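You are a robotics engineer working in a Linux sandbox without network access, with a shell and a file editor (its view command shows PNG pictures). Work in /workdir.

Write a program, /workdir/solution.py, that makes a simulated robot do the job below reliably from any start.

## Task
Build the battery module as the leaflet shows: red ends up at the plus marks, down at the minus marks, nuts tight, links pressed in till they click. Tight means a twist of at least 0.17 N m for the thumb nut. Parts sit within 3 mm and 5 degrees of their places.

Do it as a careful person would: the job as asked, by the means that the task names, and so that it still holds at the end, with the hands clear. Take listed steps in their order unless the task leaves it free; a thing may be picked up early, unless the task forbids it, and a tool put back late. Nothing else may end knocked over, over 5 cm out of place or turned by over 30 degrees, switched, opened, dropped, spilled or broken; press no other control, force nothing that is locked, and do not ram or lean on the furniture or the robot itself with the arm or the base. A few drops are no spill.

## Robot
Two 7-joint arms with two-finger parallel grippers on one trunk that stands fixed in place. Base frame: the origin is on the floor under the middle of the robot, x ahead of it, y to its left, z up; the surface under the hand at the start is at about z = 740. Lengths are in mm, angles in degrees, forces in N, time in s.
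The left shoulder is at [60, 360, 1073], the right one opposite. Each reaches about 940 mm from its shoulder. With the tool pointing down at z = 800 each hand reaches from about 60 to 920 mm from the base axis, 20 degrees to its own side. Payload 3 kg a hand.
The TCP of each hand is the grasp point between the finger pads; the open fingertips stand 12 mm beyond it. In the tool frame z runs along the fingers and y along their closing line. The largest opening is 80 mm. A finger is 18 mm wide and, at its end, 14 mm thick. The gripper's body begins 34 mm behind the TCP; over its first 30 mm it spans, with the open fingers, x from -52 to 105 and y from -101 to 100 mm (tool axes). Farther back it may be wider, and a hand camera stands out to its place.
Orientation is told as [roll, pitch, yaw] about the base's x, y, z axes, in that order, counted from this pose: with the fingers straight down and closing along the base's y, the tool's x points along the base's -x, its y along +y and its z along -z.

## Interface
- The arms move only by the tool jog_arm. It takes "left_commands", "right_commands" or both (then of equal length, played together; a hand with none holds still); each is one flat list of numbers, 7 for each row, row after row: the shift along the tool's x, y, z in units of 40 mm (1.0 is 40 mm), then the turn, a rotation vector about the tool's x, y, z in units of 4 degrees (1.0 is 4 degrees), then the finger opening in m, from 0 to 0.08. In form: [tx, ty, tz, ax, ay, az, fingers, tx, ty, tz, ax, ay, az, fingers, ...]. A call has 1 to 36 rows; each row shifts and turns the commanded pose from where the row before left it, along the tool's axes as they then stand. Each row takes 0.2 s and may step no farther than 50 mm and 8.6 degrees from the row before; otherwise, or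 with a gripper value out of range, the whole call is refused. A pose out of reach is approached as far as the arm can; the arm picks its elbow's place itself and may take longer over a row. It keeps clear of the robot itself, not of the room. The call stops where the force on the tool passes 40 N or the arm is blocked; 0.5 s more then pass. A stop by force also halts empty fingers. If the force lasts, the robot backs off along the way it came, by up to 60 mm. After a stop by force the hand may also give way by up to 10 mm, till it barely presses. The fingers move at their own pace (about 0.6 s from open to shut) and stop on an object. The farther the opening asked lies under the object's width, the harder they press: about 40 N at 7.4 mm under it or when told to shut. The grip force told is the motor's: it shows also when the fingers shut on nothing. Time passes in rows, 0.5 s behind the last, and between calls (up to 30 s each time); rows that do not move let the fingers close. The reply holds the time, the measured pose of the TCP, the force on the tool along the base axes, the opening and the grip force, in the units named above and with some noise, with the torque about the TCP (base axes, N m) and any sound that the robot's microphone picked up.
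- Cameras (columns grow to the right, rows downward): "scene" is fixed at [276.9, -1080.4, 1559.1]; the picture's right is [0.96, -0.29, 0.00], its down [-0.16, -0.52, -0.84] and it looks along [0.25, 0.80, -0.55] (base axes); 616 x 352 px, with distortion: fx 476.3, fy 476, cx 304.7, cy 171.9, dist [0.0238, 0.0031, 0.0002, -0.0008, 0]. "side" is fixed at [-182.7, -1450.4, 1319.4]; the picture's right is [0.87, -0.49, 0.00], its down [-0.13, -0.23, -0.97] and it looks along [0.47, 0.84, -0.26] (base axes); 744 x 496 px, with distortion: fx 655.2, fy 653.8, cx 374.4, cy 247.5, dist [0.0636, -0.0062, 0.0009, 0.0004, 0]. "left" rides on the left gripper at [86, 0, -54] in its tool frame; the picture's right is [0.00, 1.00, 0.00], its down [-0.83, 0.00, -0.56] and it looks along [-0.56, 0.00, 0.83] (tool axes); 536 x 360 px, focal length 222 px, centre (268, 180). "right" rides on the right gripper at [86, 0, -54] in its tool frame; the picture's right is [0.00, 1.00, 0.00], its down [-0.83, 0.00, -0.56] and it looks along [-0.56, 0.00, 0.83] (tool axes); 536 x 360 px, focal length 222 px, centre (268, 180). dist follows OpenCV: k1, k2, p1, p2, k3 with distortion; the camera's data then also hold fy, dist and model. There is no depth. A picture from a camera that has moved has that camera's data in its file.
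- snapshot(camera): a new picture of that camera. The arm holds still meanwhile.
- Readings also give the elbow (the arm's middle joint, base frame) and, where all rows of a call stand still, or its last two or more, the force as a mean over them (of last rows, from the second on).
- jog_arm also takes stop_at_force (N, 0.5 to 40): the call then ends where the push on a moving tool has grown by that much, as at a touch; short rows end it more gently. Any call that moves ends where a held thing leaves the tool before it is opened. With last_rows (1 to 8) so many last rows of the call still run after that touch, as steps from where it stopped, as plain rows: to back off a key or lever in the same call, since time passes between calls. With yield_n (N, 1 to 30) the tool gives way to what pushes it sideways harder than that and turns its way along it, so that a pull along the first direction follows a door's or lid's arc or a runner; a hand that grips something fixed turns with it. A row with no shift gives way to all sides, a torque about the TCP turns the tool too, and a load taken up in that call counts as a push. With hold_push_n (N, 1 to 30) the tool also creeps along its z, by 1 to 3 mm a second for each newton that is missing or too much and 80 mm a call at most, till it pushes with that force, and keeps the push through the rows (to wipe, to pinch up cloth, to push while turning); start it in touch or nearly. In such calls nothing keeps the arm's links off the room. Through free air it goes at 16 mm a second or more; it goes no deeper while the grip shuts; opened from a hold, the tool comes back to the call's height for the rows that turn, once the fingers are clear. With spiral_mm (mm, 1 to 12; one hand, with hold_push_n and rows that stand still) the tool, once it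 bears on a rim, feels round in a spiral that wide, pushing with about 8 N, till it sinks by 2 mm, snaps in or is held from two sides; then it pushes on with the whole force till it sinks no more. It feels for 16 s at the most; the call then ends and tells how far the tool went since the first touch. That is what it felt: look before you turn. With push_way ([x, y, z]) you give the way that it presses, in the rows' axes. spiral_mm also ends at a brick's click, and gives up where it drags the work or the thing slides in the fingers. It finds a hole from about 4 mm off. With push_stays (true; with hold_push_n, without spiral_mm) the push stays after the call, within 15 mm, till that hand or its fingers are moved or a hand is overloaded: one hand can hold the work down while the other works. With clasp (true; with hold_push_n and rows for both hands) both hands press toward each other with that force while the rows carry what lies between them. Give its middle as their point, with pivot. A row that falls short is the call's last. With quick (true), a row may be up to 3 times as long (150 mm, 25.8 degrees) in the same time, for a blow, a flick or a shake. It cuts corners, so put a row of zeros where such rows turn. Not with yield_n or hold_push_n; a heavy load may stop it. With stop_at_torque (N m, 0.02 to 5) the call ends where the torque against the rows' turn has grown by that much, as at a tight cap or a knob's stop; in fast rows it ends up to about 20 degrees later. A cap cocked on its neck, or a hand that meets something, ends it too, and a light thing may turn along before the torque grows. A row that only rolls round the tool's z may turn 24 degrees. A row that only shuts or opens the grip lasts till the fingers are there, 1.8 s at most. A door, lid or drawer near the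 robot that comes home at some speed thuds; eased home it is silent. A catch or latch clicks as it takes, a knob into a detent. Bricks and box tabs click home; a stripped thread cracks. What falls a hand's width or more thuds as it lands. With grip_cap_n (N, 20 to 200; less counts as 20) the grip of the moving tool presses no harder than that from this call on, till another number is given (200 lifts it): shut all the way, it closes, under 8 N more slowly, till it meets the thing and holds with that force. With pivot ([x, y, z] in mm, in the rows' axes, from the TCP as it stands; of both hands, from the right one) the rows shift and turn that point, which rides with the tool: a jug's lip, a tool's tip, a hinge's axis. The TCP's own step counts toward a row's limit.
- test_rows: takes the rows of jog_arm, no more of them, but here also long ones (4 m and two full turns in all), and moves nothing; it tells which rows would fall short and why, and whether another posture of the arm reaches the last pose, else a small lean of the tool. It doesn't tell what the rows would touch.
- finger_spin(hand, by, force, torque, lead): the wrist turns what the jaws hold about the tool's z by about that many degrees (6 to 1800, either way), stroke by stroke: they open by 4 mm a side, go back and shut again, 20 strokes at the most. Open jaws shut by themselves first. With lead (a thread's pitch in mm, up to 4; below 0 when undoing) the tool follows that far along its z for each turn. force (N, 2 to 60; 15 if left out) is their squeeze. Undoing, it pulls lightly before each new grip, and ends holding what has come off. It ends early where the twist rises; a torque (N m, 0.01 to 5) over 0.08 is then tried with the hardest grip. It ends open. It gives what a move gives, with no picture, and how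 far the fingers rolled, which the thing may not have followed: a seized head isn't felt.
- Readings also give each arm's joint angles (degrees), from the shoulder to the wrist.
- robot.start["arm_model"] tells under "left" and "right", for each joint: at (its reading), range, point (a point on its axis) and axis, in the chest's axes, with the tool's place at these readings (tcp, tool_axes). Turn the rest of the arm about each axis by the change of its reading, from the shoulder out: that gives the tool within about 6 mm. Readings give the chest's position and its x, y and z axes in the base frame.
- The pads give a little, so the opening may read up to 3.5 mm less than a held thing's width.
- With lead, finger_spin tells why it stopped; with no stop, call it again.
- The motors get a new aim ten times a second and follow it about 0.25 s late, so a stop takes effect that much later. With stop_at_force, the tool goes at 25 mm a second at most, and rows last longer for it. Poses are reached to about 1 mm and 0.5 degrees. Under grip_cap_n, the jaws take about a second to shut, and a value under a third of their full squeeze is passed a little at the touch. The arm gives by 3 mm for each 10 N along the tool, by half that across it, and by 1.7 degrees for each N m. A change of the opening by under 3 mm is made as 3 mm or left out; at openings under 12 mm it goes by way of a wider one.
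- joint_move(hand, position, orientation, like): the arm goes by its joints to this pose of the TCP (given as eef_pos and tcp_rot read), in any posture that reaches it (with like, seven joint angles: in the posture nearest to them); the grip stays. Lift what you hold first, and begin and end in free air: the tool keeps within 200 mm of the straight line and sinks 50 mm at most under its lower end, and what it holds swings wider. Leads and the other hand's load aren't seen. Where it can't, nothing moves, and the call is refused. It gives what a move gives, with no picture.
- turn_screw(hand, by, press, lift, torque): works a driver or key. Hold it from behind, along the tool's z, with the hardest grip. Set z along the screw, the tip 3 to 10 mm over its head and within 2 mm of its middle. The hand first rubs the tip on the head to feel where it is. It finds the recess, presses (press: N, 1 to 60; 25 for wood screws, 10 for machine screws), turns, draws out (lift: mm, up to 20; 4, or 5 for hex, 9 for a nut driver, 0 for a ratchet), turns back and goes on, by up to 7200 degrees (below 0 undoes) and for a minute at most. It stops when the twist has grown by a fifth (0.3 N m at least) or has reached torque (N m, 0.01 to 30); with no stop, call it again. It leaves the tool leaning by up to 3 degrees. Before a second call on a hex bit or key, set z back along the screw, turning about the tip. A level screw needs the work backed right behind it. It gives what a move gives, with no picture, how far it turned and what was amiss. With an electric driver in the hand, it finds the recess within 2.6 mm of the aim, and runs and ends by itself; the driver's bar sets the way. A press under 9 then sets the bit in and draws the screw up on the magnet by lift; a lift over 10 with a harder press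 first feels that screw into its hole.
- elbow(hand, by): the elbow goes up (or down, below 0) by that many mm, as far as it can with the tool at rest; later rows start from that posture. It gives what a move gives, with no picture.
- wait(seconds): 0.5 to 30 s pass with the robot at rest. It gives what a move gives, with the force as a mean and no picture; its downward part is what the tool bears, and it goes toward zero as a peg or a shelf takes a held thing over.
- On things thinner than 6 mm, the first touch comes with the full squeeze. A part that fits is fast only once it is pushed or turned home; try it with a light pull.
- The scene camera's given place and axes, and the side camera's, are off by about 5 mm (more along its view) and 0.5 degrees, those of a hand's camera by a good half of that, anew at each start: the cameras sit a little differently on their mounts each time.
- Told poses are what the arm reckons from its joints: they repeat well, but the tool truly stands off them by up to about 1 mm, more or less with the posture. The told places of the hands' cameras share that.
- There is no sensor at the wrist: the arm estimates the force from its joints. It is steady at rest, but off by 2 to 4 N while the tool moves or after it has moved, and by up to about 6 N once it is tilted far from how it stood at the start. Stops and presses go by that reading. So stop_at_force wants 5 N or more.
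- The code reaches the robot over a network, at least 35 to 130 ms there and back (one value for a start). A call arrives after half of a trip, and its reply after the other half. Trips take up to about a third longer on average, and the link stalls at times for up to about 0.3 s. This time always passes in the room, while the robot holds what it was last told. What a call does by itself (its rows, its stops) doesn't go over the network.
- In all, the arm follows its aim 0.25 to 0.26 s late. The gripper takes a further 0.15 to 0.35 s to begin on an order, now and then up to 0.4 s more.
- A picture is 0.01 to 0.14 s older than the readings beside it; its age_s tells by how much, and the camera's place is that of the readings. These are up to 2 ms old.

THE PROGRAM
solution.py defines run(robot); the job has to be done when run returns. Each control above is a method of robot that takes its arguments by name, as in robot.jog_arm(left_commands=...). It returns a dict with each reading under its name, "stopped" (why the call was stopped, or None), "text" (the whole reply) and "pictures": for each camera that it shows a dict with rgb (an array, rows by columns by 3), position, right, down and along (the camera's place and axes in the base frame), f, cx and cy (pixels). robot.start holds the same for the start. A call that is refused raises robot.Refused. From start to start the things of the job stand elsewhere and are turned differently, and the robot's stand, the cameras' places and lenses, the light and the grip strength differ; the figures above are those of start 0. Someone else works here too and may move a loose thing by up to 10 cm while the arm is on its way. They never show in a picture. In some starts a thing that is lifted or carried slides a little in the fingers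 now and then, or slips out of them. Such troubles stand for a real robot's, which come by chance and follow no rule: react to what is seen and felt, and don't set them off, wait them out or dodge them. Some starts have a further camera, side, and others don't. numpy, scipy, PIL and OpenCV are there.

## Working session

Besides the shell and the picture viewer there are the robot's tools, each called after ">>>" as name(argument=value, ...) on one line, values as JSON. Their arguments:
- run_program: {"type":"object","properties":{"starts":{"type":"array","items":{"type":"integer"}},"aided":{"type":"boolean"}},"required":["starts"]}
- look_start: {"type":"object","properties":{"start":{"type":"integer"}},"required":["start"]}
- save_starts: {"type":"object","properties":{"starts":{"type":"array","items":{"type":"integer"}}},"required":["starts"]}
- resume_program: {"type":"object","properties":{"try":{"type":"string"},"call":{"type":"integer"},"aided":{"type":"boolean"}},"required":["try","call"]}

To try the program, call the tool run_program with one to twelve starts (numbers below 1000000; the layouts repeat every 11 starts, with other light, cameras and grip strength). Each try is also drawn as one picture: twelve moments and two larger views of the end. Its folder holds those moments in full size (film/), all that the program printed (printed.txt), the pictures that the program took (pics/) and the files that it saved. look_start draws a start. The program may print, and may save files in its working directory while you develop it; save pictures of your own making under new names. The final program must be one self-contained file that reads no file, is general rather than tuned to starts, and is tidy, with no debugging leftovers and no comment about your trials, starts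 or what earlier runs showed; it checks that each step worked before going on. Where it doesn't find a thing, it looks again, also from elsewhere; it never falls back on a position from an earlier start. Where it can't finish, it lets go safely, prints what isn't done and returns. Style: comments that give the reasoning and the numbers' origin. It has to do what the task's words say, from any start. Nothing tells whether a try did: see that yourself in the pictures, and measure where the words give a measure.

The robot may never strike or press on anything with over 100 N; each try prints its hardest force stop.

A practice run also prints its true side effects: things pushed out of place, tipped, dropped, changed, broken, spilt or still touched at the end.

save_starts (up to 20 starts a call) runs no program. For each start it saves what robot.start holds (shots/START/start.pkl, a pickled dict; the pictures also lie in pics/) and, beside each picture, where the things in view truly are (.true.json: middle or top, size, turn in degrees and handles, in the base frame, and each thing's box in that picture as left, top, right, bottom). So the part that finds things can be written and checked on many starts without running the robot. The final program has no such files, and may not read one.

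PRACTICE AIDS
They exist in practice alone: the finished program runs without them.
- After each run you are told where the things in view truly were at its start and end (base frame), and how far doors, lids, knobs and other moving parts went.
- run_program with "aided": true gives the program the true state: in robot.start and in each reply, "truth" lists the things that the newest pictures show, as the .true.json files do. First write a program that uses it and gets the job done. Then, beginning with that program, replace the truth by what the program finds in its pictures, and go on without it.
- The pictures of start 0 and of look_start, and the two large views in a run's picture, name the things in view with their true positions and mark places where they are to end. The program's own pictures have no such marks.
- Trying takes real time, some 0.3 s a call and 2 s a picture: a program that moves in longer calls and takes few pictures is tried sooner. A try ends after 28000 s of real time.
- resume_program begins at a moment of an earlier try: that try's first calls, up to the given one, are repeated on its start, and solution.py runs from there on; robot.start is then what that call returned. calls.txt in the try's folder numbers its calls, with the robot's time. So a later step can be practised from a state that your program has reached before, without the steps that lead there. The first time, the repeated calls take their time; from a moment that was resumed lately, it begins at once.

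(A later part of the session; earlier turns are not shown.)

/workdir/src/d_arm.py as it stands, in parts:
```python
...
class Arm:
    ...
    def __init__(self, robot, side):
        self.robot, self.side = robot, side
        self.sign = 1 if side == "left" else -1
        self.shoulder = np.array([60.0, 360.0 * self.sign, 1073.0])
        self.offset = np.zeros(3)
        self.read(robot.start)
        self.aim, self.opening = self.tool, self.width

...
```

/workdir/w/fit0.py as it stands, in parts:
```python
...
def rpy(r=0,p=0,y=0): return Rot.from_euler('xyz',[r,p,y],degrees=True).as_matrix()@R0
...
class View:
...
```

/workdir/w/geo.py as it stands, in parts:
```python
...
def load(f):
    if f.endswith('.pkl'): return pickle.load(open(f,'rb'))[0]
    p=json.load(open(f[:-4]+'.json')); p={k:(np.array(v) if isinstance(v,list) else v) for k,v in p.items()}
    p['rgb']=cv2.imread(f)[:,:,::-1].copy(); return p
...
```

```bash
cd /workdir; ls -la --time-style=full-iso runs; tail -n 30 runs/008*/log.txt; tail -qn1 runs/0{08,09,10,11}*/log.txt
```

```text
total 48
drwxr-xr-x 12 agent agent 4096 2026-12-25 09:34:57.612014862 +0000 .
drwxr-xr-x  8 agent agent 4096 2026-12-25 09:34:18.488013653 +0000 ..
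drwxr-xr-x  4 agent agent 4096 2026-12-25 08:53:40.943938286 +0000 002_start1
drwxr-xr-x  4 agent agent 4096 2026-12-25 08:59:10.579948478 +0000 003_start1
drwxr-xr-x  4 agent agent 4096 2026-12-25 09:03:08.215955826 +0000 004_start1
drwxr-xr-x  4 agent agent 4096 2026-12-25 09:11:12.855970810 +0000 005_start1
drwxr-xr-x  4 agent agent 4096 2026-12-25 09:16:33.087980712 +0000 006_start12
drwxr-xr-x  4 agent agent 4096 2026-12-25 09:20:38.403988296 +0000 007_start12
drwxr-xr-x  4 agent agent 4096 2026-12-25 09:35:54.312016615 +0000 008_start0
drwxr-xr-x  4 agent agent 4096 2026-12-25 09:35:56.892016695 +0000 008_start1
drwxr-xr-x  4 agent agent 4096 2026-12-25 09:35:05.488015106 +0000 008_start2
drwxr-xr-x  4 agent agent 4096 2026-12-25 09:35:57.996016729 +0000 008_start3
==> runs/008_start0/log.txt <==
None [460.  329.8 999.3] 4.8
None [719.8 330.1 979. ] 6.9
None [639.9  79.6 980.1] 9.1
None [478.9  60.4 979.5] 10.8
reach True [ 720. -100.  885.] 0
None [719.9 -99.9 884.5] 13.6
reach True [ 700. -100.  885.] -75
None [700.5 -99.4 885.6] 16.8
reach True [ 700. -100.  885.] 75
None [700.  -99.7 884.7] 21.8
None [ 460.6 -329.7 1000.1] 27.0
None [ 720.2 -330.2  980. ] 29.2
None [640.2 -80.4 980.9] 31.5
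None [479.9 -60.  980.2] 33.2
reach True [ 720. -100.  885.] 0
None [ 719.6 -100.3  885.1] 35.6
reach True [ 700. -100.  885.] 75
None [700.7 -99.8 885.5] 38.8
reach True [ 700. -100.  885.] -75
None [ 700.5 -100.2  885.5] 43.8
wall 52.46543002128601

==> runs/008_start1/log.txt <==
None [460.  329.4 999.8] 5.8
None [719.4 329.8 980.1] 7.9
None [639.4  79.5 980. ] 9.9
None [480.   60.  979.4] 11.5
reach True [670.  50. 885.] 0
None [670.1  49.9 884.6] 13.6
reach True [650.  50. 885.] -75
None [650.5  50.3 885. ] 16.6
reach True [650.  50. 885.] 75
None [650.2  50.3 885. ] 21.4
None [ 459.8 -330.2  999.8] 26.3
None [ 719.2 -330.3  978.7] 28.4
None [640.  -79.7 979.6] 30.6
None [480.7 -59.7 979.9] 32.2
reach True [670.  50. 885.] 0
None [670.4  50.  885.2] 34.4
reach True [650.  50. 885.] 75
None [650.3  50.  885.3] 37.5
reach True [650.  50. 885.] -75
None [650.6  50.1 885.4] 42.3
wall 50.807729959487915

==> runs/008_start2/log.txt <==

==> runs/008_start3/log.txt <==
None [459.9 330.2 999.7] 5.9
None [720.1 330.2 979.5] 8.2
None [640.   80.2 980.5] 10.2
None [479.8  60.6 980. ] 12.0
reach True [770.   0. 885.] 0
None [7.698e+02 2.000e-01 8.845e+02] 14.6
reach True [750.   0. 885.] -75
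None [7.496e+02 4.000e-01 8.850e+02] 17.8
reach True [750.   0. 885.] 75
None [ 7.498e+02 -1.000e-01  8.841e+02] 22.8
None [ 460.  -329.6  999.8] 28.0
None [ 720.3 -329.8  979.2] 30.1
None [639.4 -79.6 979.8] 32.2
None [479.8 -60.6 979.9] 33.9
reach True [770.   0. 885.] 0
None [7.699e+02 5.000e-01 8.851e+02] 36.6
reach True [750.   0. 885.] 75
None [7.498e+02 3.000e-01 8.851e+02] 39.8
reach True [750.   0. 885.] -75
None [ 7.497e+02 -2.000e-01  8.854e+02] 44.8
wall 53.078859090805054
wall 52.46543002128601
wall 50.807729959487915
wall 53.078859090805054tail: cannot open 'runs/009*/log.txt' for reading: No such file or directory
tail: cannot open 'runs/010*/log.txt' for reading: No such file or directory
tail: cannot open 'runs/011*/log.txt' for reading: No such file or directory
```

```bash
cd /workdir && sed -i 's/self.aim, self.opening = self.tool, self.width/self.aim, self.opening = self.tool, 80.0/' src/d_arm.py && cat src/a_head.py src/d_arm.py src/rec.py > solution.py
```

```text
(no output)
```

>>> run_program(starts=[2,4,5,6,7,8,9,10], aided=true)

```text
start 2: the program ran to its end; ended at 48 s after 38 calls; force stops 0; side effects: none; picture: runs/009_start2/film.png
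truly, at the start (base frame, mm): lithium cell middle [579.0, 183.0, 775.0], turned -20.0 degrees; lithium cell middle [647.0, 139.0, 775.0], turned -34.0 degrees; lithium cell middle [640.0, 243.0, 780.0], turned -90.0 degrees; lithium cell middle [750.0, 327.0, 780.0], turned -90.0 degrees; lithium cell middle [695.0, 213.0, 775.0], turned -22.0 degrees; lithium cell middle [750.0, 243.0, 780.0], turned -90.0 degrees; top frame middle [476.0, 91.0, 747.0], turned -168.0 degrees; thumb nut middle [752.0, -302.0, 748.0], turned 124.0 degrees; thumb nut middle [720.0, -195.0, 748.0], turned -142.0 degrees; cell link middle [628.0, 12.0, 748.0], turned -98.0 degrees; cell link middle [649.0, -118.0, 748.0], turned 46.0 degrees; cell link middle [729.0, -127.0, 748.0], turned 108.0 degrees; leaflet middle [956.0, -22.0, 873.0], turned -79.0 degrees
truly, at the end (base frame, mm): lithium cell middle [579.0, 183.0, 775.0], turned -20.0 degrees; lithium cell middle [647.0, 139.0, 775.0], turned -34.0 degrees; lithium cell middle [640.0, 243.0, 780.0], turned -90.0 degrees; lithium cell middle [750.0, 327.0, 780.0], turned -90.0 degrees; lithium cell middle [695.0, 213.0, 775.0], turned -22.0 degrees; lithium cell middle [750.0, 243.0, 780.0], turned -90.0 degrees; top frame middle [476.0, 91.0, 747.0], turned -168.0 degrees; thumb nut middle [752.0, -302.0, 748.0], turned 124.0 degrees; thumb nut middle [720.0, -195.0, 748.0], turned -142.0 degrees; cell link middle [628.0, 12.0, 748.0], turned -98.0 degrees; cell link middle [649.0, -118.0, 748.0], turned 46.0 degrees; cell link middle [729.0, -127.0, 748.0], turned 108.0 degrees

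start 4: the program ran to its end; ended at 44 s after 38 calls; force stops 0; side effects: none; picture: runs/009_start4/film.png
truly, at the start (base frame, mm): lithium cell middle [761.0, 28.0, 775.0], turned 56.0 degrees; lithium cell middle [524.0, 124.0, 775.0], turned 104.0 degrees; lithium cell middle [590.0, 193.0, 780.0], turned -90.0 degrees; lithium cell middle [700.0, 277.0, 780.0], turned -90.0 degrees; lithium cell middle [761.0, 137.0, 775.0], turned -43.0 degrees; lithium cell middle [700.0, 193.0, 780.0], turned -90.0 degrees; top frame middle [500.0, -53.0, 747.0], turned -128.0 degrees; thumb nut middle [715.0, -323.0, 748.0], turned -179.0 degrees; thumb nut middle [767.0, -218.0, 748.0], turned 53.0 degrees; cell link middle [471.0, -191.0, 748.0], turned -103.0 degrees; cell link middle [625.0, -209.0, 751.0], turned -110.0 degrees; cell link middle [712.0, -162.0, 748.0], turned 97.0 degrees
truly, at the end (base frame, mm): lithium cell middle [761.0, 28.0, 775.0], turned 56.0 degrees; lithium cell middle [524.0, 124.0, 775.0], turned 104.0 degrees; lithium cell middle [590.0, 193.0, 780.0], turned -90.0 degrees; lithium cell middle [700.0, 277.0, 780.0], turned -90.0 degrees; lithium cell middle [761.0, 137.0, 775.0], turned -43.0 degrees; lithium cell middle [700.0, 193.0, 780.0], turned -90.0 degrees; top frame middle [500.0, -53.0, 747.0], turned -128.0 degrees; thumb nut middle [715.0, -323.0, 748.0], turned -179.0 degrees; thumb nut middle [767.0, -218.0, 748.0], turned 53.0 degrees; cell link middle [471.0, -191.0, 748.0], turned -103.0 degrees; cell link middle [625.0, -209.0, 751.0], turned -110.0 degrees; cell link middle [712.0, -162.0, 748.0], turned 97.0 degrees

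start 5: the program ran to its end; ended at 45 s after 36 calls; force stops 0; side effects: none; picture: runs/009_start5/film.png
truly, at the start (base frame, mm): lithium cell middle [638.0, 202.0, 775.0], turned -38.0 degrees; lithium cell middle [760.0, 213.0, 775.0], turned 88.0 degrees; lithium cell middle [690.0, 243.0, 780.0], turned -90.0 degrees; lithium cell middle [800.0, 327.0, 780.0], turned -90.0 degrees; lithium cell middle [857.0, 149.0, 775.0], turned 112.0 degrees; lithium cell middle [800.0, 243.0, 780.0], turned -90.0 degrees; top frame middle [607.0, 12.0, 747.0], turned -47.0 degrees; thumb nut middle [731.0, -284.0, 748.0], turned 115.0 degrees; thumb nut middle [855.0, -208.0, 748.0], turned 53.0 degrees; cell link middle [572.0, -146.0, 748.0], turned 159.0 degrees; cell link middle [767.0, -117.0, 748.0], turned -167.0 degrees; cell link middle [859.0, -1.0, 748.0], turned 73.0 degrees
truly, at the end (base frame, mm): lithium cell middle [638.0, 202.0, 775.0], turned -38.0 degrees; lithium cell middle [760.0, 213.0, 775.0], turned 88.0 degrees; lithium cell middle [690.0, 243.0, 780.0], turned -90.0 degrees; lithium cell middle [800.0, 327.0, 780.0], turned -90.0 degrees; lithium cell middle [857.0, 149.0, 775.0], turned 112.0 degrees; lithium cell middle [800.0, 243.0, 780.0], turned -90.0 degrees; top frame middle [607.0, 12.0, 747.0], turned -47.0 degrees; thumb nut middle [731.0, -284.0, 748.0], turned 115.0 degrees; thumb nut middle [855.0, -208.0, 748.0], turned 53.0 degrees; cell link middle [572.0, -146.0, 748.0], turned 159.0 degrees; cell link middle [767.0, -117.0, 748.0], turned -167.0 degrees; cell link middle [859.0, -1.0, 748.0], turned 73.0 degrees

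start 6: the program ran to its end; ended at 47 s after 38 calls; force stops 0; side effects: none; picture: runs/009_start6/film.png
truly, at the start (base frame, mm): lithium cell middle [496.0, -121.0, 775.0], turned -82.0 degrees; lithium cell middle [801.0, 97.0, 775.0], turned 43.0 degrees; lithium cell middle [590.0, 93.0, 780.0], turned -90.0 degrees; lithium cell middle [700.0, 177.0, 780.0], turned -90.0 degrees; lithium cell middle [553.0, 41.0, 775.0], turned -167.0 degrees; lithium cell middle [700.0, 93.0, 780.0], turned -90.0 degrees; top frame middle [756.0, -192.0, 747.0], turned 94.0 degrees; thumb nut middle [447.0, -261.0, 748.0], turned 93.0 degrees; thumb nut middle [589.0, -376.0, 748.0], turned -87.0 degrees; cell link middle [469.0, -196.0, 748.0], turned 159.0 degrees; cell link middle [667.0, -321.0, 748.0], turned 166.0 degrees; cell link middle [609.0, -255.0, 748.0], turned -62.0 degrees
truly, at the end (base frame, mm): lithium cell middle [496.0, -121.0, 775.0], turned -82.0 degrees; lithium cell middle [801.0, 97.0, 775.0], turned 43.0 degrees; lithium cell middle [590.0, 93.0, 780.0], turned -90.0 degrees; lithium cell middle [700.0, 177.0, 780.0], turned -90.0 degrees; lithium cell middle [553.0, 41.0, 775.0], turned -167.0 degrees; lithium cell middle [700.0, 93.0, 780.0], turned -90.0 degrees; top frame middle [756.0, -192.0, 747.0], turned 94.0 degrees; thumb nut middle [447.0, -261.0, 748.0], turned 93.0 degrees; thumb nut middle [589.0, -376.0, 748.0], turned -87.0 degrees; cell link middle [469.0, -196.0, 748.0], turned 159.0 degrees; cell link middle [667.0, -321.0, 748.0], turned 166.0 degrees; cell link middle [609.0, -255.0, 748.0], turned -62.0 degrees

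start 7: the program ran to its end; ended at 47 s after 38 calls; force stops 0; side effects: none; picture: runs/009_start7/film.png
truly, at the start (base frame, mm): lithium cell middle [769.0, 44.0, 775.0], turned -156.0 degrees; lithium cell middle [488.0, 55.0, 775.0], turned -154.0 degrees; lithium cell middle [590.0, 93.0, 780.0], turned -90.0 degrees; lithium cell middle [700.0, 177.0, 780.0], turned -90.0 degrees; lithium cell middle [750.0, -65.0, 775.0], turned 117.0 degrees; lithium cell middle [700.0, 93.0, 780.0], turned -90.0 degrees; top frame middle [463.0, -93.0, 747.0], turned -83.0 degrees; thumb nut middle [599.0, -379.0, 748.0], turned 17.0 degrees; thumb nut middle [781.0, -369.0, 748.0], turned 98.0 degrees; cell link middle [482.0, -313.0, 748.0], turned -176.0 degrees; cell link middle [580.0, -218.0, 748.0], turned 25.0 degrees; cell link middle [759.0, -119.0, 748.0], turned -153.0 degrees
truly, at the end (base frame, mm): lithium cell middle [769.0, 44.0, 775.0], turned -156.0 degrees; lithium cell middle [488.0, 55.0, 775.0], turned -154.0 degrees; lithium cell middle [590.0, 93.0, 780.0], turned -90.0 degrees; lithium cell middle [700.0, 177.0, 780.0], turned -90.0 degrees; lithium cell middle [750.0, -65.0, 775.0], turned 117.0 degrees; lithium cell middle [700.0, 93.0, 780.0], turned -90.0 degrees; top frame middle [463.0, -93.0, 747.0], turned -83.0 degrees; thumb nut middle [599.0, -379.0, 748.0], turned 17.0 degrees; thumb nut middle [781.0, -369.0, 748.0], turned 98.0 degrees; cell link middle [482.0, -313.0, 748.0], turned -176.0 degrees; cell link middle [580.0, -218.0, 748.0], turned 25.0 degrees; cell link middle [759.0, -119.0, 748.0], turned -153.0 degrees

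start 8: the program ran to its end; ended at 48 s after 38 calls; force stops 0; side effects: none; picture: runs/009_start8/film.png
truly, at the start (base frame, mm): lithium cell middle [865.0, 114.0, 775.0], turned -84.0 degrees; lithium cell middle [603.0, 282.0, 775.0], turned -114.0 degrees; lithium cell middle [690.0, 193.0, 780.0], turned -90.0 degrees; lithium cell middle [800.0, 277.0, 780.0], turned -90.0 degrees; lithium cell middle [949.0, 277.0, 775.0], turned 59.0 degrees; lithium cell middle [800.0, 193.0, 780.0], turned -90.0 degrees; top frame middle [599.0, 80.0, 747.0], turned 110.0 degrees; thumb nut middle [758.0, -338.0, 748.0], turned 41.0 degrees; thumb nut middle [633.0, -324.0, 748.0], turned -77.0 degrees; cell link middle [649.0, -92.0, 748.0], turned 74.0 degrees; cell link middle [705.0, -185.0, 748.0], turned -100.0 degrees; cell link middle [869.0, -163.0, 748.0], turned -49.0 degrees
truly, at the end (base frame, mm): lithium cell middle [865.0, 114.0, 775.0], turned -84.0 degrees; lithium cell middle [603.0, 282.0, 775.0], turned -114.0 degrees; lithium cell middle [690.0, 193.0, 780.0], turned -90.0 degrees; lithium cell middle [800.0, 277.0, 780.0], turned -90.0 degrees; lithium cell middle [949.0, 277.0, 775.0], turned 59.0 degrees; lithium cell middle [800.0, 193.0, 780.0], turned -90.0 degrees; top frame middle [599.0, 80.0, 747.0], turned 110.0 degrees; thumb nut middle [758.0, -338.0, 748.0], turned 41.0 degrees; thumb nut middle [633.0, -324.0, 748.0], turned -77.0 degrees; cell link middle [649.0, -92.0, 748.0], turned 74.0 degrees; cell link middle [705.0, -185.0, 748.0], turned -100.0 degrees; cell link middle [869.0, -163.0, 748.0], turned -49.0 degrees

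start 9: the program ran to its end; ended at 44 s after 38 calls; force stops 0; side effects: none; picture: runs/009_start9/film.png
truly, at the start (base frame, mm): lithium cell middle [753.0, -6.0, 775.0], turned -2.0 degrees; lithium cell middle [584.0, 77.0, 775.0], turned 101.0 degrees; lithium cell middle [590.0, 193.0, 780.0], turned -90.0 degrees; lithium cell middle [700.0, 277.0, 780.0], turned -90.0 degrees; lithium cell middle [414.0, 210.0, 775.0], turned -47.0 degrees; lithium cell middle [700.0, 193.0, 780.0], turned -90.0 degrees; top frame middle [486.0, -19.0, 747.0], turned 104.0 degrees; thumb nut middle [447.0, -174.0, 748.0], turned -41.0 degrees; thumb nut middle [757.0, -336.0, 748.0], turned -152.0 degrees; cell link middle [595.0, -256.0, 748.0], turned 54.0 degrees; cell link middle [632.0, -174.0, 748.0], turned -153.0 degrees; cell link middle [754.0, -146.0, 748.0], turned 156.0 degrees
truly, at the end (base frame, mm): lithium cell middle [753.0, -6.0, 775.0], turned -2.0 degrees; lithium cell middle [584.0, 77.0, 775.0], turned 101.0 degrees; lithium cell middle [590.0, 193.0, 780.0], turned -90.0 degrees; lithium cell middle [700.0, 277.0, 780.0], turned -90.0 degrees; lithium cell middle [414.0, 210.0, 775.0], turned -47.0 degrees; lithium cell middle [700.0, 193.0, 780.0], turned -90.0 degrees; top frame middle [486.0, -19.0, 747.0], turned 104.0 degrees; thumb nut middle [447.0, -174.0, 748.0], turned -41.0 degrees; thumb nut middle [757.0, -336.0, 748.0], turned -152.0 degrees; cell link middle [595.0, -256.0, 748.0], turned 54.0 degrees; cell link middle [632.0, -174.0, 748.0], turned -153.0 degrees; cell link middle [754.0, -146.0, 748.0], turned 156.0 degrees

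start 10: the program ran to its end; ended at 45 s after 36 calls; force stops 0; side effects: none; picture: runs/009_start10/film.png
truly, at the start (base frame, mm): lithium cell middle [859.0, 187.0, 775.0], turned 21.0 degrees; lithium cell middle [583.0, 335.0, 775.0], turned 177.0 degrees; lithium cell middle [690.0, 243.0, 780.0], turned -90.0 degrees; lithium cell middle [800.0, 327.0, 780.0], turned -90.0 degrees; lithium cell middle [746.0, 254.0, 775.0], turned -78.0 degrees; lithium cell middle [800.0, 243.0, 780.0], turned -90.0 degrees; top frame middle [509.0, 87.0, 747.0], turned -41.0 degrees; thumb nut middle [625.0, -251.0, 748.0], turned -166.0 degrees; thumb nut middle [770.0, -172.0, 748.0], turned -131.0 degrees; cell link middle [540.0, -75.0, 748.0], turned -10.0 degrees; cell link middle [678.0, -164.0, 748.0], turned 158.0 degrees; cell link middle [709.0, -101.0, 748.0], turned -21.0 degrees
truly, at the end (base frame, mm): lithium cell middle [859.0, 187.0, 775.0], turned 21.0 degrees; lithium cell middle [583.0, 335.0, 775.0], turned 177.0 degrees; lithium cell middle [690.0, 243.0, 780.0], turned -90.0 degrees; lithium cell middle [800.0, 327.0, 780.0], turned -90.0 degrees; lithium cell middle [746.0, 254.0, 775.0], turned -78.0 degrees; lithium cell middle [800.0, 243.0, 780.0], turned -90.0 degrees; top frame middle [509.0, 87.0, 747.0], turned -41.0 degrees; thumb nut middle [625.0, -251.0, 748.0], turned -166.0 degrees; thumb nut middle [770.0, -172.0, 748.0], turned -131.0 degrees; cell link middle [540.0, -75.0, 748.0], turned -10.0 degrees; cell link middle [678.0, -164.0, 748.0], turned 158.0 degrees; cell link middle [709.0, -101.0, 748.0], turned -21.0 degrees
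```

```bash
cd /workdir; ls -la --time-style=full-iso runs | tail -9; tail -qn1 runs/009*/log.txt; grep -h "reach False" runs/009*/log.txt
cat > w/rec.py <<'EOF'
import pickle,glob,json,numpy as np
def rec(s):
    f=sorted(glob.glob(f'/workdir/runs/00[89]_start{s}/rec.pkl'))[-1]
    return pickle.load(open(f,'rb'))
def truth(s):
    th={}
    for f in glob.glob(f'/workdir/shots/{s}/pics/*.true.json'):
        for t in json.load(open(f))['things']: th[(t['name'],tuple(t['centre']))]=t
    return list(th.values())
EOF
python3 - <<'EOF'
import sys; sys.path.insert(0,'/workdir/w')
from rec import *
from fit0 import View,rpy,Rot
np.set_printoptions(precision=2,suppress=True,linewidth=170)
for s in (0,1):
  for side,tag,pic,r in rec(s):
    v=View(pic,r,side); R=rpy(*r[side+'_tcp_rot']); d=v.p-r[side+'_eef_pos']
    print(side,tag,d,R.T@d,np.degrees(Rot.from_matrix(v.R@R.T).as_rotvec()),pic.get('age_s'))
print(pic.keys(),pic['position'],pic['right'],pic['f'],pic['cx'])
EOF
```

```text
drwxr-xr-x  4 agent agent 4096 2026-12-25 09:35:57.996016729 +0000 008_start3
drwxr-xr-x  4 agent agent 4096 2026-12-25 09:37:37.308019800 +0000 009_start10
drwxr-xr-x  4 agent agent 4096 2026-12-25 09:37:40.380019895 +0000 009_start2
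drwxr-xr-x  4 agent agent 4096 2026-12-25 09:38:03.176020600 +0000 009_start4
drwxr-xr-x  4 agent agent 4096 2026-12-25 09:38:02.548020580 +0000 009_start5
drwxr-xr-x  4 agent agent 4096 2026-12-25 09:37:40.784019907 +0000 009_start6
drwxr-xr-x  4 agent agent 4096 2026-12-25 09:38:03.404020607 +0000 009_start7
drwxr-xr-x  4 agent agent 4096 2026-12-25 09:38:07.356020729 +0000 009_start8
drwxr-xr-x  4 agent agent 4096 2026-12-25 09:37:37.760019814 +0000 009_start9
wall 51.29178738594055
wall 55.64064264297485
wall 49.279115438461304
wall 49.40647840499878
wall 55.30828380584717
wall 53.42292022705078
wall 55.003947496414185
wall 52.31897187232971
reach False [770.  50. 885.] 0
reach False [770.  50. 885.] 0
left start [-0.01 -0.51 -0.1 ] [ 0.01 -0.51  0.1 ] [-0.01  0.   -0.06] 0.047
right start [ 0.09 -0.31  0.1 ] [-0.09 -0.31 -0.1 ] [ 0.01  0.   -0.09] 0.036
left survey [ 0.29 -0.68  0.2 ] [-0.2  -0.68 -0.29] [-0.09 -0.09 -0.06] 0.034
left survey [ 0.35 -0.68  0.5 ] [-0.21 -0.68 -0.57] [-0.03 -0.05 -0.06] 0.046
left survey [ 0.16 -0.66  0.1 ] [-0.13 -0.66 -0.14] [-0.05 -0.03 -0.05] 0.029
left survey [ 0.71 -0.73  0.13] [-0.65 -0.72 -0.31] [ 0.04  0.04 -0.14] 0.031
left holder [-0.05 -0.88 -0.03] [ 0.05 -0.88  0.02] [-0.04  0.05 -0.08] 0.04
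left holder [ 0.21 -0.79 -0.11] [-0.82 -0.    0.11] [ 0.05 -0.03 -0.11] 0.028
left holder [ 0.46 -0.99  0.01] [ 0.84 -0.7  -0.01] [-0.02  0.01 -0.08] 0.028
right survey [0.33 0.14 0.14] [-0.26  0.14 -0.25] [ 0.   -0.04 -0.15] 0.025
right survey [ 0.4   0.02 -0.16] [-0.43  0.02  0.05] [ 0.01 -0.   -0.15] 0.051
right survey [ 0.16  0.01 -0.  ] [-0.15  0.01 -0.04] [-0.01 -0.03 -0.1 ] 0.043
right survey [ 0.4  -0.33  0.03] [-0.37 -0.33 -0.13] [-0.01  0.04 -0.12] 0.042
right holder [ 0.09  0.16 -0.06] [-0.09  0.16  0.06] [-0.    0.   -0.13] 0.03
right holder [ 0.25 -0.15  0.11] [ 0.08 -0.28 -0.11] [ 0.   -0.01 -0.06] 0.052
right holder [ 0.03  0.01 -0.01] [-0.    0.03  0.01] [ 0.04  0.   -0.11] 0.029
left start [-0.92 -0.87 -0.07] [ 0.92 -0.87  0.07] [-0.01  0.01 -0.1 ] 0.056
right start [-0.1  -0.49  0.09] [ 0.1  -0.49 -0.09] [-0.01  0.01 -0.05] 0.04
left survey [-0.67 -0.31 -0.01] [ 0.62 -0.31  0.24] [-0.03  0.   -0.07] 0.04
left survey [-0.68 -0.56 -0.11] [ 0.63 -0.56  0.29] [-0.07  0.03 -0.13] 0.054
left survey [-0.34 -0.57  0.01] [ 0.33 -0.57  0.08] [-0.03  0.03 -0.11] 0.051
left survey [-0.46 -0.59 -0.22] [ 0.39 -0.59  0.33] [-0.06  0.07 -0.09] 0.047
left holder [-0.64 -0.41  0.31] [ 0.63 -0.41 -0.31] [-0.06  0.03 -0.07] 0.028
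left holder [-0.82 -0.22  0.1 ] [ 0.   -0.85 -0.1 ] [-0.01  0.03 -0.11] 0.045
left holder [-0.45 -0.71 -0.27] [0.8  0.25 0.27] [-0.04  0.04 -0.09] 0.026
right survey [-0.02 -0.34 -0.08] [-0.01 -0.34  0.08] [-0.07  0.01 -0.05] 0.051
right survey [ 0.15 -0.43 -0.  ] [-0.14 -0.43 -0.04] [-0.05  0.03 -0.11] 0.032
right survey [ 0.1  -0.29  0.05] [-0.08 -0.29 -0.08] [ 0.02 -0.03 -0.13] 0.036
right survey [ 0.17 -0.57  0.01] [-0.17 -0.57 -0.05] [-0.07  0.06 -0.05] 0.042
right holder [-0.09 -0.53 -0.  ] [ 0.09 -0.53  0.  ] [ 0.02  0.   -0.17] 0.057
right holder [ 0.01 -0.74 -0.03] [ 0.71 -0.21  0.03] [-0.05  0.03 -0.11] 0.031
right holder [ 0.09 -0.36  0.05] [-0.37 -0.01 -0.05] [ 0.01 -0.04 -0.12] 0.045
dict_keys(['position', 'right', 'down', 'along', 'f', 'cx', 'cy', 'age_s', 'rgb']) [628.4 132.7 939.1] [ 0.97  0.26 -0.  ] 222.4 268.0
```

```bash
cd /workdir && cat > w/show.py <<'EOF'
import sys,cv2,numpy as np,os
def montage(ims,cols,out='/workdir/w/o.png',sc=1,labels=None):
    if os.path.exists(out): os.remove(out)
    ims=[cv2.resize(i,None,fx=sc,fy=sc,interpolation=cv2.INTER_CUBIC if sc>1 else cv2.INTER_AREA) if sc!=1 else i.copy() for i in ims]
    if labels:
        for i,l in zip(ims,labels): cv2.putText(i,str(l),(3,12),0,0.45,(0,255,255),1)
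    H=max(i.shape[0] for i in ims);W=max(i.shape[1] for i in ims)
    o=np.zeros(((len(ims)+cols-1)//cols*H,cols*W,3),np.uint8)
    for k,i in enumerate(ims): o[k//cols*H:k//cols*H+i.shape[0],k%cols*W:k%cols*W+i.shape[1]]=i
    cv2.imwrite(out,o)
def bgr(rgb): return cv2.rotate(np.ascontiguousarray(rgb[:,:,::-1]).astype(np.uint8),cv2.ROTATE_180)
EOF
python3 - <<'EOF'
import sys; sys.path.insert(0,'/workdir/w')
from rec import *; from show import *
r=rec(8)
montage([bgr(p['rgb']) for s,t,p,_ in r],4,sc=.9,labels=[s+t for s,t,_,_ in r])
EOF
```

```text
(no output)
```

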